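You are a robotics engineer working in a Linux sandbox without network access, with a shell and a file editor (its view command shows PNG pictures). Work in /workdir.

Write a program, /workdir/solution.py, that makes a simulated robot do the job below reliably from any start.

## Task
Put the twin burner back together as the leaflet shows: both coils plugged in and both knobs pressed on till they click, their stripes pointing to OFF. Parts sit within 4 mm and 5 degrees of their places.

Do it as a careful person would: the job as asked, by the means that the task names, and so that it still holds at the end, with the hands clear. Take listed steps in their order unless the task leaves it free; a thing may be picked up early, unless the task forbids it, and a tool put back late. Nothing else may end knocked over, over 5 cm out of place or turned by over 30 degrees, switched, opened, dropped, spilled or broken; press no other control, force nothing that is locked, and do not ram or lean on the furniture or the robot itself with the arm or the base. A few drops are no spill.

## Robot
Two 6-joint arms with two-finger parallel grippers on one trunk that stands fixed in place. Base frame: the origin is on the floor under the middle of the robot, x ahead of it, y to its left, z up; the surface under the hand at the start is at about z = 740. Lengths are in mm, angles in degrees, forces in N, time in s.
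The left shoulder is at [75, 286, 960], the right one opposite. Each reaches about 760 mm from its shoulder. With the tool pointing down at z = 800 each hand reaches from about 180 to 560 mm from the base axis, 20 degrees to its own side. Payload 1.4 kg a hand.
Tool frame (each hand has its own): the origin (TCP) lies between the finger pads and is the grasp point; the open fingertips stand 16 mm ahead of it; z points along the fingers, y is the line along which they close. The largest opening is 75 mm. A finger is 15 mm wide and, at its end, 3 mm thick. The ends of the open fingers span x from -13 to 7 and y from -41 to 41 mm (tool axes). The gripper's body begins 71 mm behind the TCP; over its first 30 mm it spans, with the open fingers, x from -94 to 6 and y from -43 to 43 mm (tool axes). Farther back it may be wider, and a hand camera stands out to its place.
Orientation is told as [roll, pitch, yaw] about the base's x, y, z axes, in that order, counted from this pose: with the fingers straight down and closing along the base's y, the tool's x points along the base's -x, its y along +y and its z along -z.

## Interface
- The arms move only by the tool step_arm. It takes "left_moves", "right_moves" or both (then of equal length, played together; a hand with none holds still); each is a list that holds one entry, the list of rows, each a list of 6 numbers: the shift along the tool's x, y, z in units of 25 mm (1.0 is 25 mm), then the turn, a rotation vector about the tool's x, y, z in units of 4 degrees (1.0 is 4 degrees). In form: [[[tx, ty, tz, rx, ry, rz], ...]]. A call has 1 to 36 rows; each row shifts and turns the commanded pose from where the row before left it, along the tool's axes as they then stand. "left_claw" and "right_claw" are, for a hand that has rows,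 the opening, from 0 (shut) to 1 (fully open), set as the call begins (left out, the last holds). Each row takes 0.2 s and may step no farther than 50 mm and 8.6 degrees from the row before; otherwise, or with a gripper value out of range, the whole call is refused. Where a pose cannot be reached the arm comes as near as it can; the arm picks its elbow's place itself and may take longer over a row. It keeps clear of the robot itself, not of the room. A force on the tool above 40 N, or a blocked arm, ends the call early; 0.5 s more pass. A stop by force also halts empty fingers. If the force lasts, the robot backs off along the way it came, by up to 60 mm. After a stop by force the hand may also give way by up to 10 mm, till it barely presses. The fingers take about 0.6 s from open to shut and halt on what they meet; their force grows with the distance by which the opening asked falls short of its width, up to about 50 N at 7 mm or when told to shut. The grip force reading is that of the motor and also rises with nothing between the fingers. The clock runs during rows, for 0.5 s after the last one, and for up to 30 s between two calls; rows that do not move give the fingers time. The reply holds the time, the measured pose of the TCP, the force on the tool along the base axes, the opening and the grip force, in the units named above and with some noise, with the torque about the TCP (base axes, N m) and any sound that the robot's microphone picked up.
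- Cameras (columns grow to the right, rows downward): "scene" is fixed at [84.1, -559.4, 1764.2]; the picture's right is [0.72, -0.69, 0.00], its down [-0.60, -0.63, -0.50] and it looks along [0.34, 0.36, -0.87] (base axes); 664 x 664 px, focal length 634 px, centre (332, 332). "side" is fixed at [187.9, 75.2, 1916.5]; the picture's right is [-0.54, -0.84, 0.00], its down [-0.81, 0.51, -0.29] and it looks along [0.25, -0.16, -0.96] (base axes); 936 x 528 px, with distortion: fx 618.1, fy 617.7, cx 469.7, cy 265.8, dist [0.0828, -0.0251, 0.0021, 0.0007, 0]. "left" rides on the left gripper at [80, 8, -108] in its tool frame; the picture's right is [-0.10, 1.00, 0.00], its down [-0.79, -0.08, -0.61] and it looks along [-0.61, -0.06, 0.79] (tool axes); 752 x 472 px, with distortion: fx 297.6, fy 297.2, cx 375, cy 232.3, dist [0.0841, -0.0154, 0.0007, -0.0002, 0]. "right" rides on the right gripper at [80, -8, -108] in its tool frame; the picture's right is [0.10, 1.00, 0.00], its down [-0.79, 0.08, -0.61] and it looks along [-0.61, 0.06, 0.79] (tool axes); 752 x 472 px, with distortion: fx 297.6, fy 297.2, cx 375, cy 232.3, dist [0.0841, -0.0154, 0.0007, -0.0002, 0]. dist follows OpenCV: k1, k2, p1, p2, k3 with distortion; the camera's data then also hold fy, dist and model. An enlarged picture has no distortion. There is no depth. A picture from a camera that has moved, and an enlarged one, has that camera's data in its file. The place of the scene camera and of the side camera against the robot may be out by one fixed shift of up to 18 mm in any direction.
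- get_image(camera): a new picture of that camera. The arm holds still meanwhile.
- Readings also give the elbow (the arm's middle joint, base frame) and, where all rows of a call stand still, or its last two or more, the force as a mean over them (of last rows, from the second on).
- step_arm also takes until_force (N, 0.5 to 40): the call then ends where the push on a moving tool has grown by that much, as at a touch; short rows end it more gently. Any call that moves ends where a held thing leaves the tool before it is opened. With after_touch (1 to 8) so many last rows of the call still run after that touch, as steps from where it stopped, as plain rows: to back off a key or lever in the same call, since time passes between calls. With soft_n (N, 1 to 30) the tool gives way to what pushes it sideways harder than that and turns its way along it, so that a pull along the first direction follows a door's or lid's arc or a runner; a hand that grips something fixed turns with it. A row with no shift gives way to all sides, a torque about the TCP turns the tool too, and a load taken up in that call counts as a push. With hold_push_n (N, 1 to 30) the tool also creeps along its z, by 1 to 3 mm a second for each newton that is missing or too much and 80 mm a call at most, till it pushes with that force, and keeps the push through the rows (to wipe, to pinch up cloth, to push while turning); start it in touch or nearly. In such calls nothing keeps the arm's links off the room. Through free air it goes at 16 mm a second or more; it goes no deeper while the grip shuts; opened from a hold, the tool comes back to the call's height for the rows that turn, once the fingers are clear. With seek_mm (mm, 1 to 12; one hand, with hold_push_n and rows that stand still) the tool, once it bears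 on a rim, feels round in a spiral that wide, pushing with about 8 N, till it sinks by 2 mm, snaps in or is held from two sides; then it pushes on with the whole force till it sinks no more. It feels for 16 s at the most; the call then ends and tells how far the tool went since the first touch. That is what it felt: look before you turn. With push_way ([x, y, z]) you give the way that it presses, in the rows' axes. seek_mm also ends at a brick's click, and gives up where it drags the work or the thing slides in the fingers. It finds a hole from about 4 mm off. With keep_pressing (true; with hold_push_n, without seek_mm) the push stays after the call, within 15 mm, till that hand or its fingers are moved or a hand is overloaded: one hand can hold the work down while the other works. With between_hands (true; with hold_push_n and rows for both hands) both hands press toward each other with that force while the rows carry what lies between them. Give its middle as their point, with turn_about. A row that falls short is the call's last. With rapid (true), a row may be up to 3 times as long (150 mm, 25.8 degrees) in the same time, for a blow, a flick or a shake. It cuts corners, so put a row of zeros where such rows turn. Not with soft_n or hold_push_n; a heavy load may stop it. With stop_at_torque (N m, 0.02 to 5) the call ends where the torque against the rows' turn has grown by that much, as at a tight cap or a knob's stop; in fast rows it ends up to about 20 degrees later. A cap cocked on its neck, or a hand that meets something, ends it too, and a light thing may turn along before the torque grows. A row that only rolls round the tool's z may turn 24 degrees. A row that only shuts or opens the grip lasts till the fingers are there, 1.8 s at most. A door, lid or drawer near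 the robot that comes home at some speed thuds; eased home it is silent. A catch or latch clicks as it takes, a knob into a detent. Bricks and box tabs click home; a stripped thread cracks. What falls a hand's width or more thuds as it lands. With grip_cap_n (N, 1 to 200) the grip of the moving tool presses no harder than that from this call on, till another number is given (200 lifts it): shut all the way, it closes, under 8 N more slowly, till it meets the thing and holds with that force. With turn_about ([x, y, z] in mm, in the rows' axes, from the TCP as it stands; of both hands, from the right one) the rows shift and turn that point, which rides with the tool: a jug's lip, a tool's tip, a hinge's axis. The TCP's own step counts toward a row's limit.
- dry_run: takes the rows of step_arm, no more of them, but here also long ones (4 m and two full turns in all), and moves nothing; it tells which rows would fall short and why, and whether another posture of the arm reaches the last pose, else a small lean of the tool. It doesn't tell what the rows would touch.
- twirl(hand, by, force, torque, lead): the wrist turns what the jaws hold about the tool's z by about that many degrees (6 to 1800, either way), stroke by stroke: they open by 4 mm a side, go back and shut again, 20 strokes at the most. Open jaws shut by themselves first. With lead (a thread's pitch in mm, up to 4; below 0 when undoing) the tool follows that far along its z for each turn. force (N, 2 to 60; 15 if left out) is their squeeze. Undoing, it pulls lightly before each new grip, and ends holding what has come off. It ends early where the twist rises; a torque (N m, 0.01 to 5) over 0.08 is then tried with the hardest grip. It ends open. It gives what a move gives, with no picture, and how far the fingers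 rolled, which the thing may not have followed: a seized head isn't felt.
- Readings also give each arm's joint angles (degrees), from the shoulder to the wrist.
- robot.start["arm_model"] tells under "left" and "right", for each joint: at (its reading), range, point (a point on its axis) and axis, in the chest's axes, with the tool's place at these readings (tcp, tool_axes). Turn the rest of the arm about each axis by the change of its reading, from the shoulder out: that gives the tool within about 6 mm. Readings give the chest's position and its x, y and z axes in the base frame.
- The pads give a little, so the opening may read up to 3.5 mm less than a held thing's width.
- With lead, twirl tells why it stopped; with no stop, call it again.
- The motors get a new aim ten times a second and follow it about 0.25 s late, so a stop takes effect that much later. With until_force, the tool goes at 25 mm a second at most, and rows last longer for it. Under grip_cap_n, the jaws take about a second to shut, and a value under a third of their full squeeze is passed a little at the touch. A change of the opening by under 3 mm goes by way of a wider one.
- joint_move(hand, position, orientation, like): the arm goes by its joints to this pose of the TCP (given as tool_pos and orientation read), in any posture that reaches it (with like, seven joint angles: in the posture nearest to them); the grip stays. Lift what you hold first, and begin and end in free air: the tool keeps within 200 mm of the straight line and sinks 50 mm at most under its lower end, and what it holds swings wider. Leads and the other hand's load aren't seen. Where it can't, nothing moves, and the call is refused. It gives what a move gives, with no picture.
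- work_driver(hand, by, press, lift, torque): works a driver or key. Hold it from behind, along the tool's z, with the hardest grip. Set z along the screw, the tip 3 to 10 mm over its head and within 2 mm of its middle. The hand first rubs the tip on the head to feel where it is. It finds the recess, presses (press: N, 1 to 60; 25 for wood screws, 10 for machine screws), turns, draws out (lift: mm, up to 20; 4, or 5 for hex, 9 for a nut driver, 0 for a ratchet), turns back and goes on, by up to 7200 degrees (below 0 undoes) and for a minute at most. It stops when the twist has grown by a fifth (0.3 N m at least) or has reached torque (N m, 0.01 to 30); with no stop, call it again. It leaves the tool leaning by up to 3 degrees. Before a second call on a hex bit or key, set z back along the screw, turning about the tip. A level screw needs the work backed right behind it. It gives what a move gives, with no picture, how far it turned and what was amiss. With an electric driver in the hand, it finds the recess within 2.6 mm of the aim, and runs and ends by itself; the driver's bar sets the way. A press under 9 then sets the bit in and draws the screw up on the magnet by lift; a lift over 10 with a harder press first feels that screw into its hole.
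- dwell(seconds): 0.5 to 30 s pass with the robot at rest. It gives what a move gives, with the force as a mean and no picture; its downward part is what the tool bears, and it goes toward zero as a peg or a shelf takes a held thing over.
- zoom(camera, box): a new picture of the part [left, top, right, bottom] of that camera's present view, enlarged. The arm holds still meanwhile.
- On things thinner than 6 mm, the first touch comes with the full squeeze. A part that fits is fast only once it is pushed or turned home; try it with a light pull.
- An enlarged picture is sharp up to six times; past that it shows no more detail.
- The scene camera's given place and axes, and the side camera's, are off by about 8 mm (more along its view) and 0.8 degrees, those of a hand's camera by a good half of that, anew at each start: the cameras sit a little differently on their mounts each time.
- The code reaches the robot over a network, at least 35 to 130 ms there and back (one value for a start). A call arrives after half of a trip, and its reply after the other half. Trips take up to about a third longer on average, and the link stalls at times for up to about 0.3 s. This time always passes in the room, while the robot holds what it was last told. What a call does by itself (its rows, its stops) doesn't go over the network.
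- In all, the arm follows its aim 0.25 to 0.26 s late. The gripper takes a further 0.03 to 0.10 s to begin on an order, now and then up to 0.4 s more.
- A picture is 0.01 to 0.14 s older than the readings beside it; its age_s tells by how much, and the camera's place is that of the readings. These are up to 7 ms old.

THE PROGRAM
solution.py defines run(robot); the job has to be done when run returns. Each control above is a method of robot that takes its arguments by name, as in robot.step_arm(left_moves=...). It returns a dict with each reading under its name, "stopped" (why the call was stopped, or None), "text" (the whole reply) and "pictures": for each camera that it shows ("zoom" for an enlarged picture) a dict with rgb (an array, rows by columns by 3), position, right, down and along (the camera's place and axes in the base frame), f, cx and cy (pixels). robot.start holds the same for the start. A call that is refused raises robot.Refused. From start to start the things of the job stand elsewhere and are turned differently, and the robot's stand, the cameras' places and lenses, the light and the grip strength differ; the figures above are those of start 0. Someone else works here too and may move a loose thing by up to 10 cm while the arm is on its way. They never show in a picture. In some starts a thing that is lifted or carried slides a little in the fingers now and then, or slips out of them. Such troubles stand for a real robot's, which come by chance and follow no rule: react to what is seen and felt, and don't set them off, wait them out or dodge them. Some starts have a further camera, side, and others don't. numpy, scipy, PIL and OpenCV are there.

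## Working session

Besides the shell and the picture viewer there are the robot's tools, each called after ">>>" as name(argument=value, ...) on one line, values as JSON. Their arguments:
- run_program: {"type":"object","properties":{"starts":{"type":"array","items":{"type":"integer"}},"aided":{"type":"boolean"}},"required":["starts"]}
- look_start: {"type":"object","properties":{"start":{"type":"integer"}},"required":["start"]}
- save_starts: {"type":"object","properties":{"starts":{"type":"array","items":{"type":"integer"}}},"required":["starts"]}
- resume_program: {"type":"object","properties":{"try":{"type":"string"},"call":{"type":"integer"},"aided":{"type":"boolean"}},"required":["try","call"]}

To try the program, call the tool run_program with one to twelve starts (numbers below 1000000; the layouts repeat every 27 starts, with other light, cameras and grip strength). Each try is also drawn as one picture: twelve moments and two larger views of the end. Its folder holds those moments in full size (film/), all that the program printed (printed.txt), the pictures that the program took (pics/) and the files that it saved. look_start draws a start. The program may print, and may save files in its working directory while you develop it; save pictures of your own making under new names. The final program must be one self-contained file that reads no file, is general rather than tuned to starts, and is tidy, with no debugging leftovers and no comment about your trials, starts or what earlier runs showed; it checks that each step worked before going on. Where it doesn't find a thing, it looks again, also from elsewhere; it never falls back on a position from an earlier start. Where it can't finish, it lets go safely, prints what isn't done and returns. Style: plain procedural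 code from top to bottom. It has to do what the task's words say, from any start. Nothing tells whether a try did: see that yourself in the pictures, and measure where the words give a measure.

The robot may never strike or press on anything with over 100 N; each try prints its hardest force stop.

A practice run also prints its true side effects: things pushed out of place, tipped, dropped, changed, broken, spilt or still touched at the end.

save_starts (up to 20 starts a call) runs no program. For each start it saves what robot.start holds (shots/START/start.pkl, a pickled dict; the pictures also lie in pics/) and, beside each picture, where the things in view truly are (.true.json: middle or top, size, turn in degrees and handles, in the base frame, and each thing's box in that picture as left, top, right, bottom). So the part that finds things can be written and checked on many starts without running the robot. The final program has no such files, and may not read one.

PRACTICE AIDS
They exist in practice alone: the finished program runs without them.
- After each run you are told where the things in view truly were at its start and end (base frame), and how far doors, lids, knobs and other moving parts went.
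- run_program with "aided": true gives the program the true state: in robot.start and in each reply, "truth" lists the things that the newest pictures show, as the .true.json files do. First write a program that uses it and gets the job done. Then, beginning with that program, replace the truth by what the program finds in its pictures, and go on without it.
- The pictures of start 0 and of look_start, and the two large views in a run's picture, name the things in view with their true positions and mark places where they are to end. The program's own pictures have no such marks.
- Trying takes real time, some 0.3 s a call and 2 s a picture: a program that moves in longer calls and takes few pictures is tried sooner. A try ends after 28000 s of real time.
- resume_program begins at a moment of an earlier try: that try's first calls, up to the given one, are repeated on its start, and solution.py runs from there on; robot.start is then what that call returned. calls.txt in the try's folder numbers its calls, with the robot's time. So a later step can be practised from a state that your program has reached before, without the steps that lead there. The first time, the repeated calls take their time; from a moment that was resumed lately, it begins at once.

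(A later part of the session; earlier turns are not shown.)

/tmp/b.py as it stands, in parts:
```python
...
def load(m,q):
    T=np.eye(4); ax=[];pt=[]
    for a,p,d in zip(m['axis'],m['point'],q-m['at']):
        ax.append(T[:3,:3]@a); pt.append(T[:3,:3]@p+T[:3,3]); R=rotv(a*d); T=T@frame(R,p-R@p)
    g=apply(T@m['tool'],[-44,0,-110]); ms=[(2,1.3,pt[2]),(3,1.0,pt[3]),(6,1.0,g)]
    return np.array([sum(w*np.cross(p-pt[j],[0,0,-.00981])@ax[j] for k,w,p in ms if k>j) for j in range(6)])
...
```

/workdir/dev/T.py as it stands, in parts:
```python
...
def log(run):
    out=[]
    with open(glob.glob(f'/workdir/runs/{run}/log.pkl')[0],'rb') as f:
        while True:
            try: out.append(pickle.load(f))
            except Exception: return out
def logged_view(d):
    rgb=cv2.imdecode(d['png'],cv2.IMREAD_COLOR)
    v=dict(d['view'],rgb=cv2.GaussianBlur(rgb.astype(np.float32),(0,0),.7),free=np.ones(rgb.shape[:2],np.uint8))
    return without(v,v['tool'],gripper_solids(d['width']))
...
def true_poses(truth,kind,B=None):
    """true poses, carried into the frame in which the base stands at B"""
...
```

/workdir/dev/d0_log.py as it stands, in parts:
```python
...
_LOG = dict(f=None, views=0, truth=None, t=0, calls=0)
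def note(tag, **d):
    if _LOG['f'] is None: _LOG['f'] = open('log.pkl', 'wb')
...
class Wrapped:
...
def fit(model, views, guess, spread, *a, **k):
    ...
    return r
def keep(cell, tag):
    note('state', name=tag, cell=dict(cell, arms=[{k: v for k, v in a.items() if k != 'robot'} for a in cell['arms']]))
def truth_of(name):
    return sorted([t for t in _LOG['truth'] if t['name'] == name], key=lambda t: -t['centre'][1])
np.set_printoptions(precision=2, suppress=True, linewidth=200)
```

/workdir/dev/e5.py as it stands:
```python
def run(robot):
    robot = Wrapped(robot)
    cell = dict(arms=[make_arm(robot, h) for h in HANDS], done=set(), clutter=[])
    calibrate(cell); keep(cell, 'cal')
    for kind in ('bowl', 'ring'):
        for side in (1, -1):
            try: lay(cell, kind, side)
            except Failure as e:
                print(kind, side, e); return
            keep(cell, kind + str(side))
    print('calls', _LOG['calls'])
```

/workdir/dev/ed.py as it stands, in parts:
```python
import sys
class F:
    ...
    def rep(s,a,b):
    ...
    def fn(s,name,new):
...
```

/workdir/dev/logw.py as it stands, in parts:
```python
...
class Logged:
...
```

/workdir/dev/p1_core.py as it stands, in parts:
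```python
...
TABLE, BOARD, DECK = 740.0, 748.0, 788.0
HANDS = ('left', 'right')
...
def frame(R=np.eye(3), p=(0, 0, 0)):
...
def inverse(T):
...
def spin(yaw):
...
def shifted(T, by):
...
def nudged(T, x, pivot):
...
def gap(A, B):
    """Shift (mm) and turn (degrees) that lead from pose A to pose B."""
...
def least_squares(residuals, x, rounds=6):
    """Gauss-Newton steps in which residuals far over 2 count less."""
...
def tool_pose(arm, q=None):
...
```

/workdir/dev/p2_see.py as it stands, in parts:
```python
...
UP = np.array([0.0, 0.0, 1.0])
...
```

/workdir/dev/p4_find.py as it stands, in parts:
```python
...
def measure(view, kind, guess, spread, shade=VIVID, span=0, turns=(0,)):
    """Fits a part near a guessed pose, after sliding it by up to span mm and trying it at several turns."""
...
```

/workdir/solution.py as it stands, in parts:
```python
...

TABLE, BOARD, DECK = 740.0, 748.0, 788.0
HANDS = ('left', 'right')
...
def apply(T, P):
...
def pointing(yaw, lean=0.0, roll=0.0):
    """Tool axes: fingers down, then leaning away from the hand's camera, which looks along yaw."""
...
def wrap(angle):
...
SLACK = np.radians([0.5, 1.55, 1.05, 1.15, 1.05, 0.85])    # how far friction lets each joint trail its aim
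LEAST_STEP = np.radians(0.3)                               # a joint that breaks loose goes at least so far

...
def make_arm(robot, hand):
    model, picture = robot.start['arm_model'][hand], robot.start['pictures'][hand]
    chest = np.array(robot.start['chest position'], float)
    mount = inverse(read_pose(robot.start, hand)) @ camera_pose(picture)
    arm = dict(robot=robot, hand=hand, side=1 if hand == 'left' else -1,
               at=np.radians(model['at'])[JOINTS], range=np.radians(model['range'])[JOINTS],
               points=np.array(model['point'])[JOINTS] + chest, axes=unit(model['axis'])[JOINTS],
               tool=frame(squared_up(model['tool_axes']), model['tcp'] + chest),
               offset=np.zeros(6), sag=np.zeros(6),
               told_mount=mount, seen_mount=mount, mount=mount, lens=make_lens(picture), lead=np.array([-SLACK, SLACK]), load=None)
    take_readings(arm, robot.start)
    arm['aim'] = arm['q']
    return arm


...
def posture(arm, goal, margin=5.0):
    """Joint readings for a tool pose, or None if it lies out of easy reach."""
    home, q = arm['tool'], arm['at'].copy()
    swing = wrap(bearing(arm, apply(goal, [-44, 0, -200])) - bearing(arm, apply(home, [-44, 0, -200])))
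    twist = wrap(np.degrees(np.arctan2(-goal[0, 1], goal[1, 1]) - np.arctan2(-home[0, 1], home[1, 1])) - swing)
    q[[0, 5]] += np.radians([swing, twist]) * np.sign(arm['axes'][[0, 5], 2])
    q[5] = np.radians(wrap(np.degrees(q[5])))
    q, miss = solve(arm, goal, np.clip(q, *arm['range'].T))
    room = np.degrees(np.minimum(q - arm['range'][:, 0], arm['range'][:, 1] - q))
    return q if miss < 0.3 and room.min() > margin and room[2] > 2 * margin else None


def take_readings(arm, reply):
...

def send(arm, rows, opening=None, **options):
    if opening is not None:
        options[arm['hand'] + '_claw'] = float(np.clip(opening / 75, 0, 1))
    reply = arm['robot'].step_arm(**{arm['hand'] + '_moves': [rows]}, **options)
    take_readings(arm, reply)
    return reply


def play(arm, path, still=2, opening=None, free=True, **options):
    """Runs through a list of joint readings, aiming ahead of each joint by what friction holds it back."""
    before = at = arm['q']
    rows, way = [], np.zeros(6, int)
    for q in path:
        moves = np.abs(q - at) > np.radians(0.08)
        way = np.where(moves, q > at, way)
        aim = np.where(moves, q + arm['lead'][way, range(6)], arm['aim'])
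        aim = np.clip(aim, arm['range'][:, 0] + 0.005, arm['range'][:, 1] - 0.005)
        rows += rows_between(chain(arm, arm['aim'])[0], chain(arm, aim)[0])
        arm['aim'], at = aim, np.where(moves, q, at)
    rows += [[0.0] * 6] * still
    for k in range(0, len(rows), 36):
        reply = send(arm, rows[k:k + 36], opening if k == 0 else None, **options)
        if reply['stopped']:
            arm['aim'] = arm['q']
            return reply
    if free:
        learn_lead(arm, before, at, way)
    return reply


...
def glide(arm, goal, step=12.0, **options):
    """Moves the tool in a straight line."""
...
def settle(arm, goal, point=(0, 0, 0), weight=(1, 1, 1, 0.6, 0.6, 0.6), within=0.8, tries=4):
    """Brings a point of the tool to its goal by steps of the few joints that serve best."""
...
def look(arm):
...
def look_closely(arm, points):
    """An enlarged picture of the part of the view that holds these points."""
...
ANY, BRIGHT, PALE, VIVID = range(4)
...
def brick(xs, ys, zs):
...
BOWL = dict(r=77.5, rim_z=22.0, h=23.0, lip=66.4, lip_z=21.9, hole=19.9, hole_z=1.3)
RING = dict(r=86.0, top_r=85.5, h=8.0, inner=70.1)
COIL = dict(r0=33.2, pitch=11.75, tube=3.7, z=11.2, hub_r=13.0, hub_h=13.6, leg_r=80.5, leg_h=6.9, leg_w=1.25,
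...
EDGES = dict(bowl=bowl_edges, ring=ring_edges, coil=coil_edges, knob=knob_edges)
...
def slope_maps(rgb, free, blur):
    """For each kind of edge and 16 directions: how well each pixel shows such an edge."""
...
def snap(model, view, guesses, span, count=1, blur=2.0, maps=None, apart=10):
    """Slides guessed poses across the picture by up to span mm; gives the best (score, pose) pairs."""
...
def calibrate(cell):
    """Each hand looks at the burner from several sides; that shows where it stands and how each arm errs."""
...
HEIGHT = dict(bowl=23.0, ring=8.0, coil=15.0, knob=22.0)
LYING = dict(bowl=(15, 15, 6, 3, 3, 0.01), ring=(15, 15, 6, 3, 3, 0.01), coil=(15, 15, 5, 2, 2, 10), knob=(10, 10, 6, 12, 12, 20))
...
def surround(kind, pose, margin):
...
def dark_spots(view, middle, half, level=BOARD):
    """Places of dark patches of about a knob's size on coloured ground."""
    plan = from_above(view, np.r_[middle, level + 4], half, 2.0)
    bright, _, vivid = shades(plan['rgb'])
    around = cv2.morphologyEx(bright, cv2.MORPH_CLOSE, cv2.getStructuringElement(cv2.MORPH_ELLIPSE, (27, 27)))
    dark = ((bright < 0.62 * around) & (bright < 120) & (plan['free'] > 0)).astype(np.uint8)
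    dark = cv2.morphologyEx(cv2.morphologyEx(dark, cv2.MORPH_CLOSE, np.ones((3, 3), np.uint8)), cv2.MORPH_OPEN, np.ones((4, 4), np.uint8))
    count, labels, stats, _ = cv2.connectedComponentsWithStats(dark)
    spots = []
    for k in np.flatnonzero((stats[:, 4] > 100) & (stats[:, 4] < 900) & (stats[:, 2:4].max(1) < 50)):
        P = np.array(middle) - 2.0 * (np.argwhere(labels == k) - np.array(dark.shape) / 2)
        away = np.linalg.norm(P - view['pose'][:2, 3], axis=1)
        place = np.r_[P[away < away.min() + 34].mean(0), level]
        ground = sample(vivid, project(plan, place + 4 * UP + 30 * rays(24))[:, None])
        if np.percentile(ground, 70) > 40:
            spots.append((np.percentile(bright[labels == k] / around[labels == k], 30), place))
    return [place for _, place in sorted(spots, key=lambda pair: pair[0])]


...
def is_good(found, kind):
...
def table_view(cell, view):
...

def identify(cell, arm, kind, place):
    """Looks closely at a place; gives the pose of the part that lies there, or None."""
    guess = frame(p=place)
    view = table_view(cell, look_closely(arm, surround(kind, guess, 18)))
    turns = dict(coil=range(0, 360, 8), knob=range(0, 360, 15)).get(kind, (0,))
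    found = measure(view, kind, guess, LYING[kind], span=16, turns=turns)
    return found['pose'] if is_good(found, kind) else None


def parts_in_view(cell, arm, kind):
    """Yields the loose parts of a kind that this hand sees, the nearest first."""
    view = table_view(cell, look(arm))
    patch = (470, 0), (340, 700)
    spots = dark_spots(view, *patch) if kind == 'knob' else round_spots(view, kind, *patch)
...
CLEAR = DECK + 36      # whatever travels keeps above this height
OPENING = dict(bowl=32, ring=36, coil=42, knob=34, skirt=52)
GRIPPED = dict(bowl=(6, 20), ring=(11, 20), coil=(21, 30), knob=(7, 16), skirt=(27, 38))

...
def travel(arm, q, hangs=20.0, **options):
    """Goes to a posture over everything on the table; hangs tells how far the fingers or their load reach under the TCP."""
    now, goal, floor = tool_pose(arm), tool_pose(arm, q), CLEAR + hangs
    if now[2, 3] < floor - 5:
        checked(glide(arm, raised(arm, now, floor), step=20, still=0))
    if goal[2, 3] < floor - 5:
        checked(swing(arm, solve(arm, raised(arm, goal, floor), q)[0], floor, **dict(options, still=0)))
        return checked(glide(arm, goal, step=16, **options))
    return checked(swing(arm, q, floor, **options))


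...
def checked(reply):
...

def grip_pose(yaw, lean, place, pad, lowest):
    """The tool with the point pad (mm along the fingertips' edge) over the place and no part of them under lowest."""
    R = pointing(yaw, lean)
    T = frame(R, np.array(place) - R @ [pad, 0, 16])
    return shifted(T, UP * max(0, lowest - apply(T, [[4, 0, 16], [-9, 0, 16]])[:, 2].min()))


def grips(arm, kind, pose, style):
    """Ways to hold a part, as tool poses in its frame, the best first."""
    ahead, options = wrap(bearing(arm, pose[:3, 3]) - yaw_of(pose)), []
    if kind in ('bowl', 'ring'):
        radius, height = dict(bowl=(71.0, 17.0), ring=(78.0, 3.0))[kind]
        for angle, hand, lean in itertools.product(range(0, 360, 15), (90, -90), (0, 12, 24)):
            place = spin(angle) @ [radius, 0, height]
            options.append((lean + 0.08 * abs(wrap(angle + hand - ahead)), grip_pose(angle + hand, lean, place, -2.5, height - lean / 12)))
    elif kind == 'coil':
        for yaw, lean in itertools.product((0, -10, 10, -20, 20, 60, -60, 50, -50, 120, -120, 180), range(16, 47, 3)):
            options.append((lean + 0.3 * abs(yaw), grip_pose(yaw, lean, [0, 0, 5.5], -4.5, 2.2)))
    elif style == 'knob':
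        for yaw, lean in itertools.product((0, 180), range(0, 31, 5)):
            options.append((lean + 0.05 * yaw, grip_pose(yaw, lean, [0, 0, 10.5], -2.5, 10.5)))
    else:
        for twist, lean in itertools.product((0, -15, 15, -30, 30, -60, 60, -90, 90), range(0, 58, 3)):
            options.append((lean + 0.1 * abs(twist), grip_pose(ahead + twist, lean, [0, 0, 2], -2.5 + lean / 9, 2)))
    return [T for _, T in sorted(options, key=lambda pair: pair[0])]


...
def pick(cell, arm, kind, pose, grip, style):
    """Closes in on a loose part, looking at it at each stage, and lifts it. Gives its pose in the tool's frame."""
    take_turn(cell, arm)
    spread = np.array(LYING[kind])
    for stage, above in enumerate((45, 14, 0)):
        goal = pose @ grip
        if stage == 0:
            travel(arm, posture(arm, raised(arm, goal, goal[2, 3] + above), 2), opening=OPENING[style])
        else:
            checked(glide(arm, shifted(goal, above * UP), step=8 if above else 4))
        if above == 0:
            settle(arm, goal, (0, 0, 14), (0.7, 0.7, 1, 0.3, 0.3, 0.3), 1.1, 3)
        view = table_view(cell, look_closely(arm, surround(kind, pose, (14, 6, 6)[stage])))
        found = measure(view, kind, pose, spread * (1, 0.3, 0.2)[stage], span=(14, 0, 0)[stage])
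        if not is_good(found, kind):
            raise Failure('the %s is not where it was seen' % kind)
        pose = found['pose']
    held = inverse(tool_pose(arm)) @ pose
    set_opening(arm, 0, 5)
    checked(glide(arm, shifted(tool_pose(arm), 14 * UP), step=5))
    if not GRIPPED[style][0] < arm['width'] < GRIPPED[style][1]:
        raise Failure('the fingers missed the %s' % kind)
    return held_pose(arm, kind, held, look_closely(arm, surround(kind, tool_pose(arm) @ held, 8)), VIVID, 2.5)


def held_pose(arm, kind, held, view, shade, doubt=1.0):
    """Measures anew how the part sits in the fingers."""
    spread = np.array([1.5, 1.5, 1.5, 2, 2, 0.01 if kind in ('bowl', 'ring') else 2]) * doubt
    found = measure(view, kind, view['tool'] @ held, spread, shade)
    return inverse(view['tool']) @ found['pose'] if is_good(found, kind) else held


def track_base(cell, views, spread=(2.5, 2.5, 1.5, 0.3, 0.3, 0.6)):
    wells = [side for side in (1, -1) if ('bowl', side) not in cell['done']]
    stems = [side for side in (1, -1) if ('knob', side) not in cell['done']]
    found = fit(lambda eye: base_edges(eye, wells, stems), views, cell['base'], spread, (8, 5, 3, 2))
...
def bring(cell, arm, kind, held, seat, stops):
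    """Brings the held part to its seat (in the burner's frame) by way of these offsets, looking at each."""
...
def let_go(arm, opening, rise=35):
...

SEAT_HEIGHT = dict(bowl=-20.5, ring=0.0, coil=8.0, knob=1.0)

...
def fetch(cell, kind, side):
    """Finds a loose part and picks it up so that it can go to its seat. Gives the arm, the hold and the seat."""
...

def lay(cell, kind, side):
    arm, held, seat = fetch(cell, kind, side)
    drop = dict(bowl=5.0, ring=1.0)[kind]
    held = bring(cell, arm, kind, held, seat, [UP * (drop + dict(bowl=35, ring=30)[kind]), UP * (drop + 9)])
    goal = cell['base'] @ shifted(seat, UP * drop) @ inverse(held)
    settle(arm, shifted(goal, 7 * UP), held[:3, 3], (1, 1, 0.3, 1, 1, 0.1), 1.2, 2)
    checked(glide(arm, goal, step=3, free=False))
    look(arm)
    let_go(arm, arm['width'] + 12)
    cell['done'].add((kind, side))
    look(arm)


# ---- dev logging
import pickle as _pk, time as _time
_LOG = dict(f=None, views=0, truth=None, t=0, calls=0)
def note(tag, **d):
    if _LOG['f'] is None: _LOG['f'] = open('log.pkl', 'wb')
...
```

View /tmp/v.png

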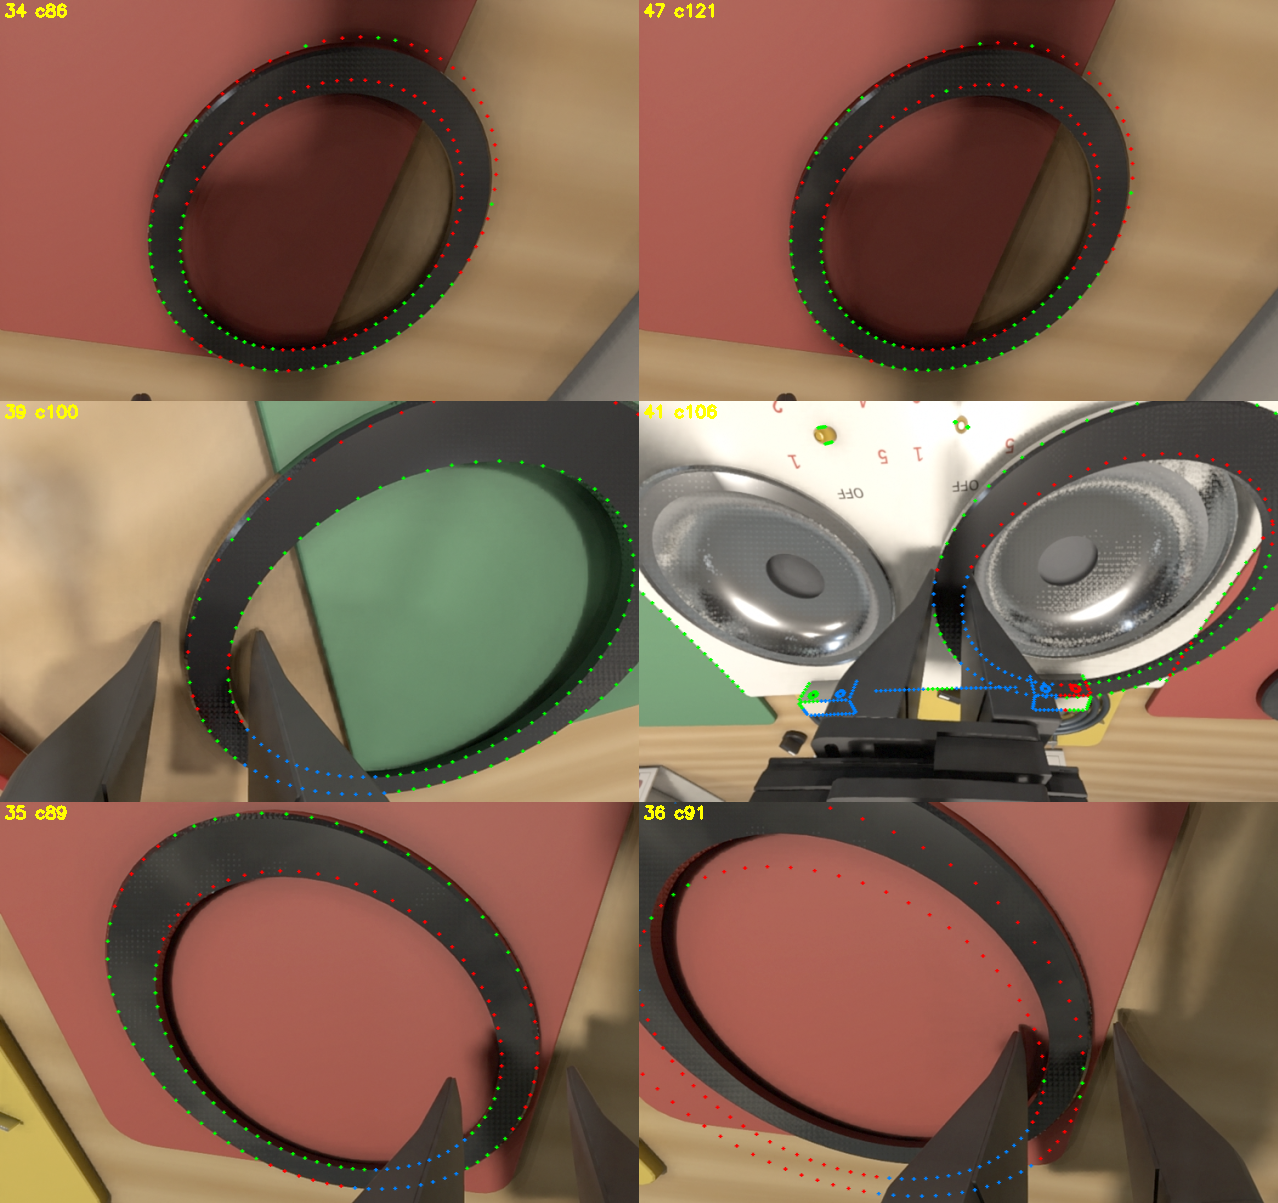

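```bash
cd /workdir; cat > dev/gather.py <<'E'
from T import *
def base_true(truth):
    t=[t for t in truth if t['name']=='twin burner base'][0]
    return frame(spin(t['yaw']+90),[t['centre'][0],t['centre'][1],DECK])@frame(p=[1,0,0])
def gather(run):
    L=log(run); V={d['view']['id']:d for t,d in L if t=='view'}; st=[d for t,d in L if t=='start'][0]['start']; truth=st['truth']
    arms={a['hand']:a for a in [d for t,d in L if t=='state'][0]['cell']['arms']}
    B=base_true(truth); out=[]; done=set(); last={}
    for t,d in L:
        if t=='fit' and d['U']: last.setdefault(d['U'][0][0],[]).append(d)
    for i,fs in last.items():
        vd=V[i]; v=logged_view(vd); f=max(fs,key=lambda f:(f['by'] in('sight_base','track_base'),f['result']['share'])); P=f['result']['pose']
        if f['by'] in('sight_base','track_base','<listcomp>'):
            if f['by']=='track_base' or f['result']['share']<.6: continue
            out.append(dict(hand=vd['hand'],q=v['q'],seen=inverse(v['pose'])@P,info=f['result']['info'],true=B,kind='base',id=i)); continue
        if vd['width']<25 and vd['width']>3: continue
        c=[(np.linalg.norm(T[:3,3]-P[:3,3]),k,T) for k in('bowl','ring','coil','knob') for T in true_poses(truth,k)]
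        e,kind,T=min(c,key=lambda c:c[0])
        if e>45: continue
        eye=v['pose'][:3,3]; best=None
        for s in (-.08,-.04,0,.04,.08):
            G=shifted(P,(P[:3,3]-eye)*s); r=measure(v,kind,G,(30,30,30,6,6,.01 if kind in('bowl','ring') else 10),span=10)
            if best is None or r['share']>best['share']: best=r
        print(run,i,vd['hand'][0],kind,'%.2f'%best['share'],best['pose'][:3,3],'true',T[:3,3],'axis',np.degrees(best['pose'][:2,2]),'dist %.0f'%np.linalg.norm(eye-P[:3,3]),np.degrees(v['q']).round(0))
        if best['share']>.7: out.append(dict(hand=vd['hand'],q=v['q'],seen=inverse(v['pose'])@best['pose'],info=best['info'],true=T,kind=kind,id=i))
    pickle.dump((arms,out),open('/tmp/g_%s.pkl'%run,'wb'))
if __name__=='__main__':
    for run in sys.argv[1:]: gather(run)
E
dev/py dev/gather.py 008_start0 008_start4 008_start9
```

```text
008_start0 14 l bowl 0.88 [247.36 334.03 741.87] true [255.  327.  747.5] axis [ 2.32 -0.53] dist 349 [-11.   4.  99.  82.  89.   3.]
008_start0 15 l bowl 0.76 [245.   336.61 740.26] true [255.  327.  747.5] axis [ 1.35 -1.11] dist 205 [-27.   7. 135.  37.  91. -11.]
008_start0 16 l bowl 0.75 [245.68 336.75 740.59] true [255.  327.  747.5] axis [ 1.17 -1.6 ] dist 179 [-28.  12. 139.  28.  91. -11.]
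008_start0 17 l bowl 0.86 [245.2  334.5  741.17] true [255.  327.  747.5] axis [ 0.87 -1.1 ] dist 169 [-28.  14. 141.  24.  91. -10.]
008_start0 24 r bowl 0.79 [ 259.24 -471.49  742.9 ] true [ 266.  -470.   747.5] axis [ 1.59 -0.41] dist 360 [-24.   2. 101.  79.  89.  -0.]
008_start0 25 r bowl 0.94 [ 257.96 -473.68  743.53] true [ 266.  -470.   747.5] axis [0.67 0.35] dist 200 [-28.  24. 114.  43.  89.  16.]
008_start0 26 r bowl 0.87 [ 258.28 -473.99  743.75] true [ 266.  -470.   747.5] axis [0.36 0.75] dist 176 [-29.  26. 118.  36.  89.  15.]
008_start0 27 r bowl 0.89 [ 258.15 -474.39  742.9 ] true [ 266.  -470.   747.5] axis [0.24 1.59] dist 166 [-29.  27. 120.  32.  90.  16.]
008_start0 34 l ring 0.72 [543.85 325.79 733.  ] true [550. 320. 748.] axis [ 0.41 -0.6 ] dist 371 [-5. 31. 65. 78. 89.  3.]
008_start0 35 l ring 0.89 [547.27 323.18 733.92] true [550. 320. 748.] axis [ 0.24 -0.33] dist 199 [ 6. 70. 36. 75. 90.  8.]
008_start0 36 l ring 0.88 [553.67 322.28 735.54] true [550. 320. 748.] axis [ 0.66 -0.43] dist 164 [ 6. 84. 15. 81. 90.  8.]
008_start0 37 l ring 0.76 [552.61 321.98 735.55] true [550. 320. 748.] axis [ 0.35 -0.77] dist 156 [ 6. 81. 22. 74. 88.  8.]
008_start0 44 r ring 0.88 [ 577.22 -482.56  732.78] true [ 577. -479.  746.] axis [ 2.92 -2.65] dist 385 [-12.  37.  56.  77.  88.   0.]
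008_start0 45 r ring 0.83 [ 575.05 -483.48  735.46] true [ 577. -479.  746.] axis [ 3.32 -2.77] dist 187 [-28.  81.  17.  87.  88.  46.]
008_start4 14 l bowl 0.83 [260.5  497.15 743.54] true [272.  490.  747.5] axis [ 0.24 -0.19] dist 363 [-26.  12.  92.  83.  90.   3.]
008_start4 15 l bowl 0.94 [257.67 498.17 742.06] true [272.  490.  747.5] axis [ 1.26 -1.28] dist 212 [-55.  23. 113.  43.  90. -11.]
008_start4 16 l bowl 0.91 [257.9  497.47 742.11] true [272.  490.  747.5] axis [ 1.48 -1.4 ] dist 188 [-55.  27. 116.  36.  91. -10.]
008_start4 17 l bowl 0.84 [258.53 497.29 742.43] true [272.  490.  747.5] axis [ 1.35 -1.33] dist 176 [-54.  29. 117.  33.  92. -10.]
008_start4 24 r bowl 0.94 [ 327.1  -306.04  740.48] true [ 322.  -316.   747.5] axis [ 0.68 -0.06] dist 370 [ -7.  -3. 106.  82.  93.  -4.]
008_start4 25 r bowl 0.88 [ 330.34 -308.11  741.36] true [ 322.  -316.   747.5] axis [-0.32 -0.6 ] dist 202 [ 11.  22. 117.  45.  92.   8.]
008_start4 26 r bowl 0.88 [ 330.25 -307.33  741.68] true [ 322.  -316.   747.5] axis [-0.59 -0.6 ] dist 176 [ 11.  25. 120.  37.  92.   7.]
008_start4 27 r bowl 0.87 [ 331.43 -307.14  741.26] true [ 322.  -316.   747.5] axis [-0.49  0.45] dist 165 [ 11.  28. 121.  34.  92.   7.]
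008_start4 34 l ring 0.74 [520.13 503.3  733.05] true [528. 485. 748.] axis [ 0.88 -0.61] dist 359 [-12.  37.  56.  77.  90.   3.]
008_start4 36 r ring 0.81 [ 548.95 -366.25  734.68] true [ 536. -381.  748.] axis [ 1.74 -3.41] dist 365 [-3. 32. 65. 77. 92. -4.]
008_start4 37 r ring 0.83 [ 547.89 -365.72  736.75] true [ 536. -381.  748.] axis [ 1.59 -3.78] dist 196 [-19.  68.  39.  77.  90.   7.]
008_start4 38 r ring 0.84 [ 547.49 -368.7   737.13] true [ 536. -381.  748.] axis [ 1.46 -3.73] dist 171 [-19.  72.  38.  74.  90.   7.]
008_start4 39 r ring 0.81 [ 545.86 -368.59  737.47] true [ 536. -381.  748.] axis [ 1.79 -3.67] dist 161 [-19.  74.  39.  72.  90.   7.]
008_start4 47 l ring 0.74 [520.02 503.28 733.33] true [528. 485. 748.] axis [ 0.78 -0.51] dist 363 [-12.  37.  56.  77.  90.   3.]
008_start4 51 r ring 0.76 [521.78 507.49 731.  ] true [528. 485. 748.] axis [0.07 0.39] dist 680 [27. 42. 51. 72. 92. -4.]
008_start4 54 r ring 0.77 [498.78 440.87 770.04] true [528. 485. 748.] axis [-3.21  0.91] dist 759 [41. 17. 84. 80. 92. -4.]
008_start4 56 l ring 0.82 [493.17 483.33 770.99] true [528. 485. 748.] axis [ 3.76 -2.97] dist 519 [29. 13. 91. 79. 89.  3.]
008_start9 14 l bowl 0.94 [316.38 335.93 742.38] true [300.  347.  747.5] axis [0.31 0.25] dist 363 [-19.  -1. 106.  81.  89.  -1.]
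008_start9 15 l bowl 0.91 [318.16 337.51 742.24] true [300.  347.  747.5] axis [ 0.49 -0.37] dist 210 [  1.  21. 118.  46.  89.  16.]
008_start9 16 l bowl 0.85 [318.71 336.34 742.62] true [300.  347.  747.5] axis [-0.06 -0.45] dist 183 [  1.  26. 120.  40.  89.  16.]
008_start9 17 l bowl 0.81 [319.28 336.52 741.4 ] true [300.  347.  747.5] axis [-0.74 -0.76] dist 171 [  2.  27. 121.  36.  90.  16.]
008_start9 24 r bowl 0.89 [ 282.67 -408.71  740.93] true [ 302.  -396.   747.5] axis [0.49 0.11] dist 357 [-15.  16.  90.  82.  89.   4.]
008_start9 25 r bowl 0.89 [ 280.95 -410.52  742.01] true [ 302.  -396.   747.5] axis [ 0.34 -0.18] dist 216 [-10.  19. 120.  38.  90.  19.]
008_start9 26 r bowl 0.88 [ 281.34 -409.47  742.  ] true [ 302.  -396.   747.5] axis [-0.16 -0.18] dist 191 [-11.  23. 123.  32.  89.  19.]
008_start9 27 r bowl 0.86 [ 282.   -407.81  742.35] true [ 302.  -396.   747.5] axis [-0.15 -0.01] dist 179 [-10.  25. 124.  28.  89.  19.]
008_start9 34 l ring 0.75 [565.12 347.1  734.73] true [543. 369. 748.] axis [ 0.14 -0.47] dist 366 [-10.  33.  65.  77.  90.  -1.]
008_start9 35 l ring 0.79 [566.09 347.49 735.89] true [543. 369. 748.] axis [ 0.14 -0.57] dist 213 [-17.  69.  35.  76.  89.  -2.]
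008_start9 36 l ring 0.84 [556.8  349.01 726.04] true [543. 369. 748.] axis [ 2.68 -0.19] dist 169 [-17.  82.  21.  78.  90.  -2.]
```

```bash
cd /workdir; cat > /tmp/gf.py <<'E'
from T import *
from scipy.optimize import least_squares as LS
runs=['008_start0','008_start4','008_start9']
D=[pickle.load(open('/tmp/g_%s.pkl'%r,'rb')) for r in runs]
items=[]
for arms,S in D:
    for h in HANDS:
        s=[x for x in S if x['hand']==h and np.linalg.norm(x['seen'][:3,3])<450 and np.degrees(x['q'][2])>19]
        items.append((arms[h],s))
prior=np.r_[[2.5]*5+[4],[.15,.2,.6],[.5]*3,[.25]*3]
def make(gp):
  def res(x,show=False):
    g=x[:len(gp)]; R=[g/gp]
    for (arm,S),o in zip(items,x[len(gp):].reshape(len(items),-1)):
        arm['offset']=np.radians(o[:6]); arm['sag']=np.radians(np.r_[0,o[6:9]+[.05,.2,.6]+g[5:8],0,0]); arm['mount']=nudged(arm['seen_mount'],o[9:]+np.r_[g[8:11],0,0,0],np.zeros(3)); R.append(o/prior)
        if show: print(arm['hand'][0],o)
        for s in S:
            k=s['kind']; seen=s['seen'].copy(); seen[:3,3]*=1+dict(base=g[0],bowl=g[1],ring=g[2])[k]/100
            P=tool_pose(arm,s['q'])@arm['mount']@seen; T=shifted(s['true'],UP*dict(base=0,bowl=g[3],ring=g[4])[k])
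            e=gap(T,P)
            if k!='base': e[3:5]=np.degrees([-P[1,2],P[0,2]]); e[5]=0
            if k=='ring' and np.hypot(*e[3:5])>2.8: e[3:5]=0
            sd=np.array([1,1,1,.2,.2,.2]) if k=='base' else np.array([1.5,1.5,1.5,.7,.7,1])
            R.append(e/sd)
            if show and 'v' in sys.argv: print('    ',k,s['id'],e.round(1))
    return np.concatenate(R)
  return res
z=1e-3
for name,gp in (('none',[z]*11),('base scale',[3]+[z]*10),('scales',[3,3,3]+[z]*8),('scales+z',[3,3,3,5,5]+[z]*6),('all',[3,3,3,5,5,.3,.3,.6,3,3,3]),('sag',[z]*5+[.3,.3,.6]+[z]*3)):
    gp=np.array(gp); f=make(gp); x=least_squares(f,np.zeros(len(gp)+15*len(items)),4); r=f(x,name in('all','none'))
    print(name,'chi2 %.0f'%(r@r),len(r),x[:len(gp)])
E
cd dev; ./py /tmp/gf.py
```

```text
l [-0.21  1.84 -2.75  0.53  0.96 -1.64 -0.11  0.35  0.1   0.09 -0.59 -0.45  0.25 -0.3   0.1 ]
r [ 0.11  0.76 -1.61 -0.68  1.27  0.88 -0.08  0.28  0.1   0.82 -0.26 -0.17  0.17 -0.44  0.05]
l [ 0.09  0.28 -0.19 -0.77  0.16 -0.7  -0.06  0.02  0.52  1.    0.4  -0.23 -0.03 -0.15 -0.07]
r [-0.89 -3.51  1.76 -3.79 -2.52  4.67  0.06  0.3  -0.51  0.93 -0.79 -0.25 -0.22 -0.04  0.14]
l [ 0.42 -3.75  3.39 -4.62  0.69  3.11  0.07 -0.04  0.23  0.41  0.78 -0.01  0.07 -0.36 -0.14]
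r [-1.04  2.65 -4.07  2.34  0.38 -3.2  -0.06  0.27  0.45  0.21 -0.23 -0.33  0.21 -0.15  0.03]
none chi2 2786 521 [ 0. -0. -0. -0. -0. -0.  0.  0.  0. -0. -0.]
base scale chi2 2548 521 [ 1.31 -0.   -0.   -0.   -0.   -0.    0.    0.    0.   -0.   -0.  ]
scales chi2 1829 521 [-0.34 -2.46 -4.76 -0.   -0.   -0.    0.   -0.    0.   -0.   -0.  ]
scales+z chi2 1617 521 [-0.75 -0.03 -3.52 -7.4  -6.63 -0.    0.    0.    0.   -0.    0.  ]
l [-0.35  2.65 -2.65 -0.08  0.82 -1.82 -0.11  0.21 -0.02 -0.53 -0.61 -0.13  0.18 -0.38  0.11]
r [ 0.2   1.65 -1.29 -1.1   1.24  0.96 -0.06  0.06 -0.11  0.28 -0.12  0.02  0.09 -0.6   0.03]
l [ 0.03  1.29 -0.31 -1.24  0.09 -0.81 -0.03 -0.12  0.08  0.35  0.65 -0.2  -0.06 -0.4  -0.11]
r [-0.86 -3.1   2.41 -4.23 -2.54  4.7   0.14 -0.01 -0.36  0.14 -0.5   0.17 -0.24 -0.14  0.1 ]
l [ 0.48 -3.36  3.57 -5.26  0.67  3.14  0.16 -0.21  0.18  0.03  0.58  0.25  0.13 -0.51 -0.12]
r [-0.97  3.66 -4.13  2.01  0.37 -3.1  -0.08  0.13  0.19 -0.28 -0.02 -0.12  0.18 -0.27 -0.01]
all chi2 1602 521 [-0.48  0.11 -3.25 -7.   -6.74 -0.04  0.14 -0.02  1.23 -0.25 -0.38]
sag chi2 2789 521 [ 0.   -0.   -0.   -0.   -0.   -0.03  0.24  0.11  0.   -0.   -0.  ]
```

```bash
cd /workdir; dev/py - <<'E'
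from T import *
L=log('008_start4')
seen=set()
for t,d in L:
    if t=='view':
        for x in d['truth']:
            if x['name'] in ('twin burner base','drip bowl','trim ring','heating coil','heat knob'):
                s=str({k:v for k,v in x.items() if k not in('box','boxes')})
                k=(x['name'],tuple(np.round(np.array(x['centre'])/3)))
                if k not in seen: seen.add(k); print(d['view']['id'],s[:230])
E
```

```text
1 {'name': 'twin burner base', 'centre': [357.0, 60.0, 775.0], 'size': [390.0, 244.0, 70.0], 'yaw': -90.0, 'tilt': 0, 'foot_top_z': [740.0, 810.0]}
1 {'name': 'drip bowl', 'centre': [272.0, 490.0, 759.0], 'size': [156.0, 156.0, 23.0], 'yaw': 90.0, 'tilt': 0, 'foot_top_z': [748.0, 771.0]}
1 {'name': 'trim ring', 'centre': [528.0, 485.0, 752.0], 'size': [172.0, 172.0, 8.0], 'yaw': -13.0, 'tilt': 0, 'foot_top_z': [748.0, 756.0]}
1 {'name': 'drip bowl', 'centre': [322.0, -316.0, 759.0], 'size': [156.0, 156.0, 23.0], 'yaw': -95.0, 'tilt': 0, 'foot_top_z': [748.0, 771.0]}
1 {'name': 'trim ring', 'centre': [536.0, -381.0, 752.0], 'size': [172.0, 172.0, 8.0], 'yaw': -30.0, 'tilt': 4, 'foot_top_z': [740.0, 764.0]}
1 {'name': 'heating coil', 'centre': [596.0, 187.0, 755.0], 'size': [141.0, 15.0, 194.0], 'yaw': -90.0, 'tilt': 90, 'foot_top_z': [748.0, 763.0]}
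1 {'name': 'heat knob', 'centre': [538.0, 58.0, 759.0], 'size': [34.0, 34.0, 22.0], 'yaw': 145.0, 'tilt': 0, 'foot_top_z': [748.0, 770.0]}
1 {'name': 'heating coil', 'centre': [596.0, -67.0, 755.0], 'size': [141.0, 15.0, 194.0], 'yaw': -90.0, 'tilt': 90, 'foot_top_z': [748.0, 763.0]}
1 {'name': 'heat knob', 'centre': [671.0, -205.0, 751.0], 'size': [34.0, 34.0, 22.0], 'yaw': -77.0, 'tilt': 0, 'foot_top_z': [740.0, 762.0]}
18 {'name': 'drip bowl', 'centre': [271.0, 491.0, 764.0], 'size': [156.0, 156.0, 23.0], 'yaw': 89.0, 'tilt': 6, 'foot_top_z': [741.0, 788.0]}
19 {'name': 'drip bowl', 'centre': [354.0, 168.0, 813.0], 'size': [156.0, 156.0, 23.0], 'yaw': 31.0, 'tilt': 9, 'foot_top_z': [785.0, 841.0]}
20 {'name': 'drip bowl', 'centre': [354.0, 160.0, 798.0], 'size': [156.0, 156.0, 23.0], 'yaw': 31.0, 'tilt': 6, 'foot_top_z': [775.0, 821.0]}
21 {'name': 'drip bowl', 'centre': [355.0, 160.0, 791.0], 'size': [156.0, 156.0, 23.0], 'yaw': 31.0, 'tilt': 1, 'foot_top_z': [777.0, 805.0]}
22 {'name': 'drip bowl', 'centre': [355.0, 160.0, 789.0], 'size': [156.0, 156.0, 23.0], 'yaw': 31.0, 'tilt': 0, 'foot_top_z': [778.0, 801.0]}
28 {'name': 'drip bowl', 'centre': [319.0, -316.0, 765.0], 'size': [156.0, 156.0, 23.0], 'yaw': -99.0, 'tilt': 6, 'foot_top_z': [744.0, 785.0]}
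29 {'name': 'drip bowl', 'centre': [348.0, -41.0, 813.0], 'size': [156.0, 156.0, 23.0], 'yaw': -83.0, 'tilt': 10, 'foot_top_z': [786.0, 840.0]}
30 {'name': 'drip bowl', 'centre': [351.0, -41.0, 798.0], 'size': [156.0, 156.0, 23.0], 'yaw': -83.0, 'tilt': 7, 'foot_top_z': [775.0, 822.0]}
31 {'name': 'drip bowl', 'centre': [354.0, -41.0, 792.0], 'size': [156.0, 156.0, 23.0], 'yaw': -84.0, 'tilt': 2, 'foot_top_z': [777.0, 808.0]}
32 {'name': 'drip bowl', 'centre': [356.0, -41.0, 789.0], 'size': [156.0, 156.0, 23.0], 'yaw': -84.0, 'tilt': 0, 'foot_top_z': [778.0, 801.0]}
40 {'name': 'trim ring', 'centre': [540.0, -385.0, 761.0], 'size': [172.0, 172.0, 8.0], 'yaw': -34.0, 'tilt': 4, 'foot_top_z': [749.0, 773.0]}
41 {'name': 'trim ring', 'centre': [352.0, 156.0, 830.0], 'size': [172.0, 172.0, 8.0], 'yaw': -12.0, 'tilt': 2, 'foot_top_z': [823.0, 838.0]}
42 {'name': 'trim ring', 'centre': [356.0, 160.0, 811.0], 'size': [172.0, 172.0, 8.0], 'yaw': -12.0, 'tilt': 1, 'foot_top_z': [806.0, 816.0]}
43 {'name': 'trim ring', 'centre': [355.0, 159.0, 807.0], 'size': [172.0, 172.0, 8.0], 'yaw': -12.0, 'tilt': 1, 'foot_top_z': [801.0, 813.0]}
44 {'name': 'trim ring', 'centre': [355.0, 159.0, 802.0], 'size': [172.0, 172.0, 8.0], 'yaw': -12.0, 'tilt': 0, 'foot_top_z': [798.0, 806.0]}
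```

```bash
cd /workdir; dev/py - <<'E'
from ed import F
f=F('p1')
f.rep("TABLE, BOARD, DECK = 740.0, 748.0, 788.0","TABLE, BOARD, DECK = 740.0, 748.0, 797.5")
f.rep("LEAST_STEP = np.radians(0.3) ","STRAIGHT = np.radians(18)                                  # the elbow's reading with the arm stretched out\nLEAST_STEP = np.radians(0.3) ")
f.rep("""    take_readings(arm, robot.start)
    arm['aim'] = arm['q']
    return arm
""","""    arm['range'][2, 0] = STRAIGHT
    take_readings(arm, robot.start)
    arm['aim'] = arm['q']
    return arm


def make_arms(robot):
    arms = [make_arm(robot, hand) for hand in HANDS]
    arms[0]['other'], arms[1]['other'] = arms[1], arms[0]
    return arms
""")
f.rep("lead=np.array([-SLACK, SLACK]), load=None)","lead=np.array([-SLACK, SLACK]),\n               aim_known=True)")
f.rep("room.min() > margin and room[2] > 2 * margin","room.min() > margin and room[2] > margin + 5")
f.fn('send','''
def send(arm, rows, opening=None, **options):
    if opening is not None:
        options[arm['hand'] + '_claw'] = float(np.clip(opening / 75, 0, 1))
    reply = arm['robot'].step_arm(**{arm['hand'] + '_moves': [rows]}, **options)
    for each in (arm, arm['other']):
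        take_readings(each, reply)
        if 'commanded pose is now the measured' in reply['text']:
            each['aim'], each['aim_known'] = each['q'], True
    if 'out of reach' in reply['text']:
        arm['aim'], arm['aim_known'], reply['stopped'] = arm['q'], False, 'out of reach'
    return reply


def reset_aim(arm):
    """In free air: makes the present pose the commanded one."""
    hand, reply = arm['hand'], arm['reply']
    arm['aim'], arm['aim_known'] = arm['q'], True
    take_readings(arm, arm['robot'].joint_move(hand=hand, position=reply[hand + '_tool_pos'], orientation=reply[hand + '_orientation'],
                                               like=reply[hand + '_joint angles']))
''')
f.rep("""        if reply['stopped']:
            arm['aim'] = arm['q']
            return reply
""","""        if reply['stopped']:
            return reply
""")
f=F('p2')
f.rep("RING = dict(r=86.0, top_r=85.5, h=8.0, inner=70.1)","RING = dict(r=86.0, top_r=82.9, h=8.0, inner=67.9)")
f=F('p4')
f.rep("np.percentile(bright[labels == k] / around[labels == k], 30)","np.percentile(bright[labels == k] / (around[labels == k] + 1), 30)")
f.fn('measure','''
def measure(view, kind, guess, spread, shade=VIVID, span=0, variants=None):
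    """Fits a part near a guessed pose; with a span, it first slides the guess or its variants by up to so many mm."""
    model = lambda eye: EDGES[kind](eye, shade)
    pixels = view['f'][0] / np.linalg.norm(guess[:3, 3] - view['pose'][:3, 3])
    starts = [guess]
    if span:
        maps = slope_maps(view['rgb'], view['free'], np.clip((0.6 if kind == 'knob' else 1.0) * pixels, 1, 5))
        tried = [snap(model, view, [T], span, maps=maps)[0] for T in variants or starts]
        starts = [T for _, T in sorted(tried, key=lambda pair: -pair[0])[:3]]
    reaches = np.clip(np.array([3, 2, 1, 0.5]) * pixels, [5, 4, 3, 2], [30, 16, 8, 4])
    return max((fit(model, [view], T, spread, reaches, UP * HEIGHT[kind] / 2) for T in starts), key=lambda found: found['share'])
''')
f.fn('identify','''
def identify(cell, arm, kind, place):
    """Looks closely at a place; gives the pose of the part that lies there, or None."""
    guess = frame(p=place)
    view = table_view(cell, look_closely(arm, surround(kind, guess, 18)))
    ray = (place - view['pose'][:3, 3]) / (view['pose'][2, 3] - place[2])
    if kind in ('bowl', 'ring'):
        variants = [shifted(guess, ray * lower) for lower in (-8, 0, 8, 16)]
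    else:
        variants = [frame(spin(yaw), place) for yaw in range(0, 360, 8 if kind == 'coil' else 15)]
    found = measure(view, kind, guess, LYING[kind], span=16, variants=variants)
    return found['pose'] if is_good(found, kind) else None
''')
f=F('p5')
f.fn('grip_pose','''
def grip_pose(yaw, lean, place, pad, lowest, roll=0.0):
    """The tool with the point pad (mm along the fingertips' edge) over the place and no part of them under lowest."""
    R = pointing(yaw, lean, roll)
    T = frame(R, np.array(place) - R @ [pad, 0, 16])
    return shifted(T, UP * max(0, lowest - apply(T, [[4, 0, 16], [-9, 0, 16]])[:, 2].min()))
''')
f.rep("""    if kind in ('bowl', 'ring'):
        radius, height = dict(bowl=(71.0, 17.0), ring=(78.0, 3.0))[kind]
        for angle, hand, lean in itertools.product(range(0, 360, 15), (90, -90), (0, 12, 24)):
            place = spin(angle) @ [radius, 0, height]
            options.append((lean + 0.08 * abs(wrap(angle + hand - ahead)), grip_pose(angle + hand, lean, place, -2.5, height - lean / 12)))
""","""    if kind in ('bowl', 'ring'):
        radius, height, roll = RIM_GRIP[kind]
        for angle, hand, lean in itertools.product(range(0, 360, 15), (1, -1), (0, 12, 24)):
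            grip = grip_pose(angle + 90 * hand, lean, spin(angle) @ [radius, 0, height], -2.5, height - lean / 12, roll * hand)
            options.append((lean + 0.08 * abs(wrap(angle + 90 * hand - ahead)), grip))
""")
f.rep("OPENING = dict(","RIM_GRIP = dict(bowl=(68.0, 13.0, 25), ring=(76.5, 3.5, 0))    # radius, height and roll of the fingertips\nOPENING = dict(")
f.rep("GRIPPED = dict(bowl=(6, 20)","GRIPPED = dict(bowl=(4, 20)")
f.rep("""    if goal[2, 3] < floor - 5:
        checked(swing""","""    if not arm['aim_known']:
        reset_aim(arm)
    if goal[2, 3] < floor - 5:
        checked(swing""")
f.fn('held_pose','''
def held_pose(arm, kind, held, view, shade, doubt=1.0):
    """Measures anew how the part sits in the fingers."""
    spread = np.array([1.5, 1.5, 1.5, 2, 2, 0.01 if kind in ('bowl', 'ring') else 2]) * doubt
    found = measure(view, kind, view['tool'] @ held, spread, shade)
    if found['share'] < 0.7:
        swung = [view['tool'] @ nudged(held, [0, 0, 0, a, b, 0], 12 * UP) for a in range(-18, 19, 6) for b in (-8, 0, 8)]
        found = max(found, measure(view, kind, view['tool'] @ held, 2 * spread, shade, 8, swung), key=lambda found: found['share'])
    return inverse(view['tool']) @ found['pose'] if is_good(found, kind) else held
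''')
f=F('p6')
f.rep("SEAT_HEIGHT = dict(bowl=-20.5, ring=0.0, coil=8.0, knob=1.0)","SEAT_HEIGHT = dict(bowl=-19.5, ring=0.3, coil=8.2, knob=1.0)")
f.fn('lay','''
def lay(cell, kind, side):
    """Sets a bowl into its well or a ring over its bowl."""
    arm, held, seat = fetch(cell, kind, side)
    held = bring(cell, arm, kind, held, seat, [UP * (dict(bowl=45, ring=30)[kind]), UP * dict(bowl=24, ring=10)[kind]])
    opening = arm['width'] + 12
    tips = apply(seat @ inverse(held), brick((4, -9), (opening / 2 + 3, -opening / 2 - 3), (16,)))
    drop = max(1.0, dict(bowl=1.0, ring=4.5)[kind] - tips[:, 2].min())
    goal = cell['base'] @ shifted(seat, UP * drop) @ inverse(held)
    settle(arm, shifted(goal, 7 * UP), held[:3, 3], (1, 1, 0.3, 1, 1, 0.1), 1.2, 2)
    checked(glide(arm, goal, step=3, free=False))
    say('drop', drop, 'width', arm['width'], 'tips', apply(inverse(held), [[-2.5, s * arm['width'] / 2, 16] for s in (1, -1)])[:, 2])
    look(arm)
    let_go(arm, opening)
    cell['done'].add((kind, side))
    look(arm)
''')
f=F('d0')
f.rep("def keep(cell, tag):\n    note('state', name=tag, cell=dict(cell, arms=[{k: v for k, v in a.items() if k != 'robot'} for a in cell['arms']]))",
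"def keep(cell, tag):\n    note('state', name=tag, cell=dict(cell, arms=[{k: v for k, v in a.items() if k not in ('robot', 'other')} for a in cell['arms']]))\ndef say(*a):\n    note('msg', text=' '.join(str(np.round(x, 1)) if isinstance(x, (float, np.ndarray)) else str(x) for x in a))")
open('/workdir/dev/e5.py','w').write('''def run(robot):
    robot = Wrapped(robot)
    cell = dict(arms=make_arms(robot), done=set(), clutter=[])
    calibrate(cell); keep(cell, 'cal')
    k = int(cell['base'][1, 3] > -15) + int(cell['base'][1, 3] > 35)
    for kind in ('bowl', 'ring'):
        for side in (1, -1):
            roll, d = [(15, 8), (25, 10), (35, 10), (25, 7), (45, 10), (15, 11)][2 * k + (side < 0)]
            RIM_GRIP['bowl'] = (72 - d * np.sin(np.radians(roll)), 22 - d * np.cos(np.radians(roll)), roll)
            say(kind, roll, d)
            try: lay(cell, kind, side)
            except Failure as e:
                print(kind, side, e); return
            keep(cell, kind + str(side))
            for arm in cell['arms']: arm['aim_known'] = False
    print('calls', _LOG['calls'])
''')
E
cat > dev/mk.sh <<'E'
#!/bin/bash
cd /workdir/dev; cat p[0-9]_*.py "$@" > ../solution.py; ./py -m py_compile ../solution.py; rm -rf ../__pycache__
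E
dev/mk.sh d0_log.py e5.py
```

```text
(no output)
```

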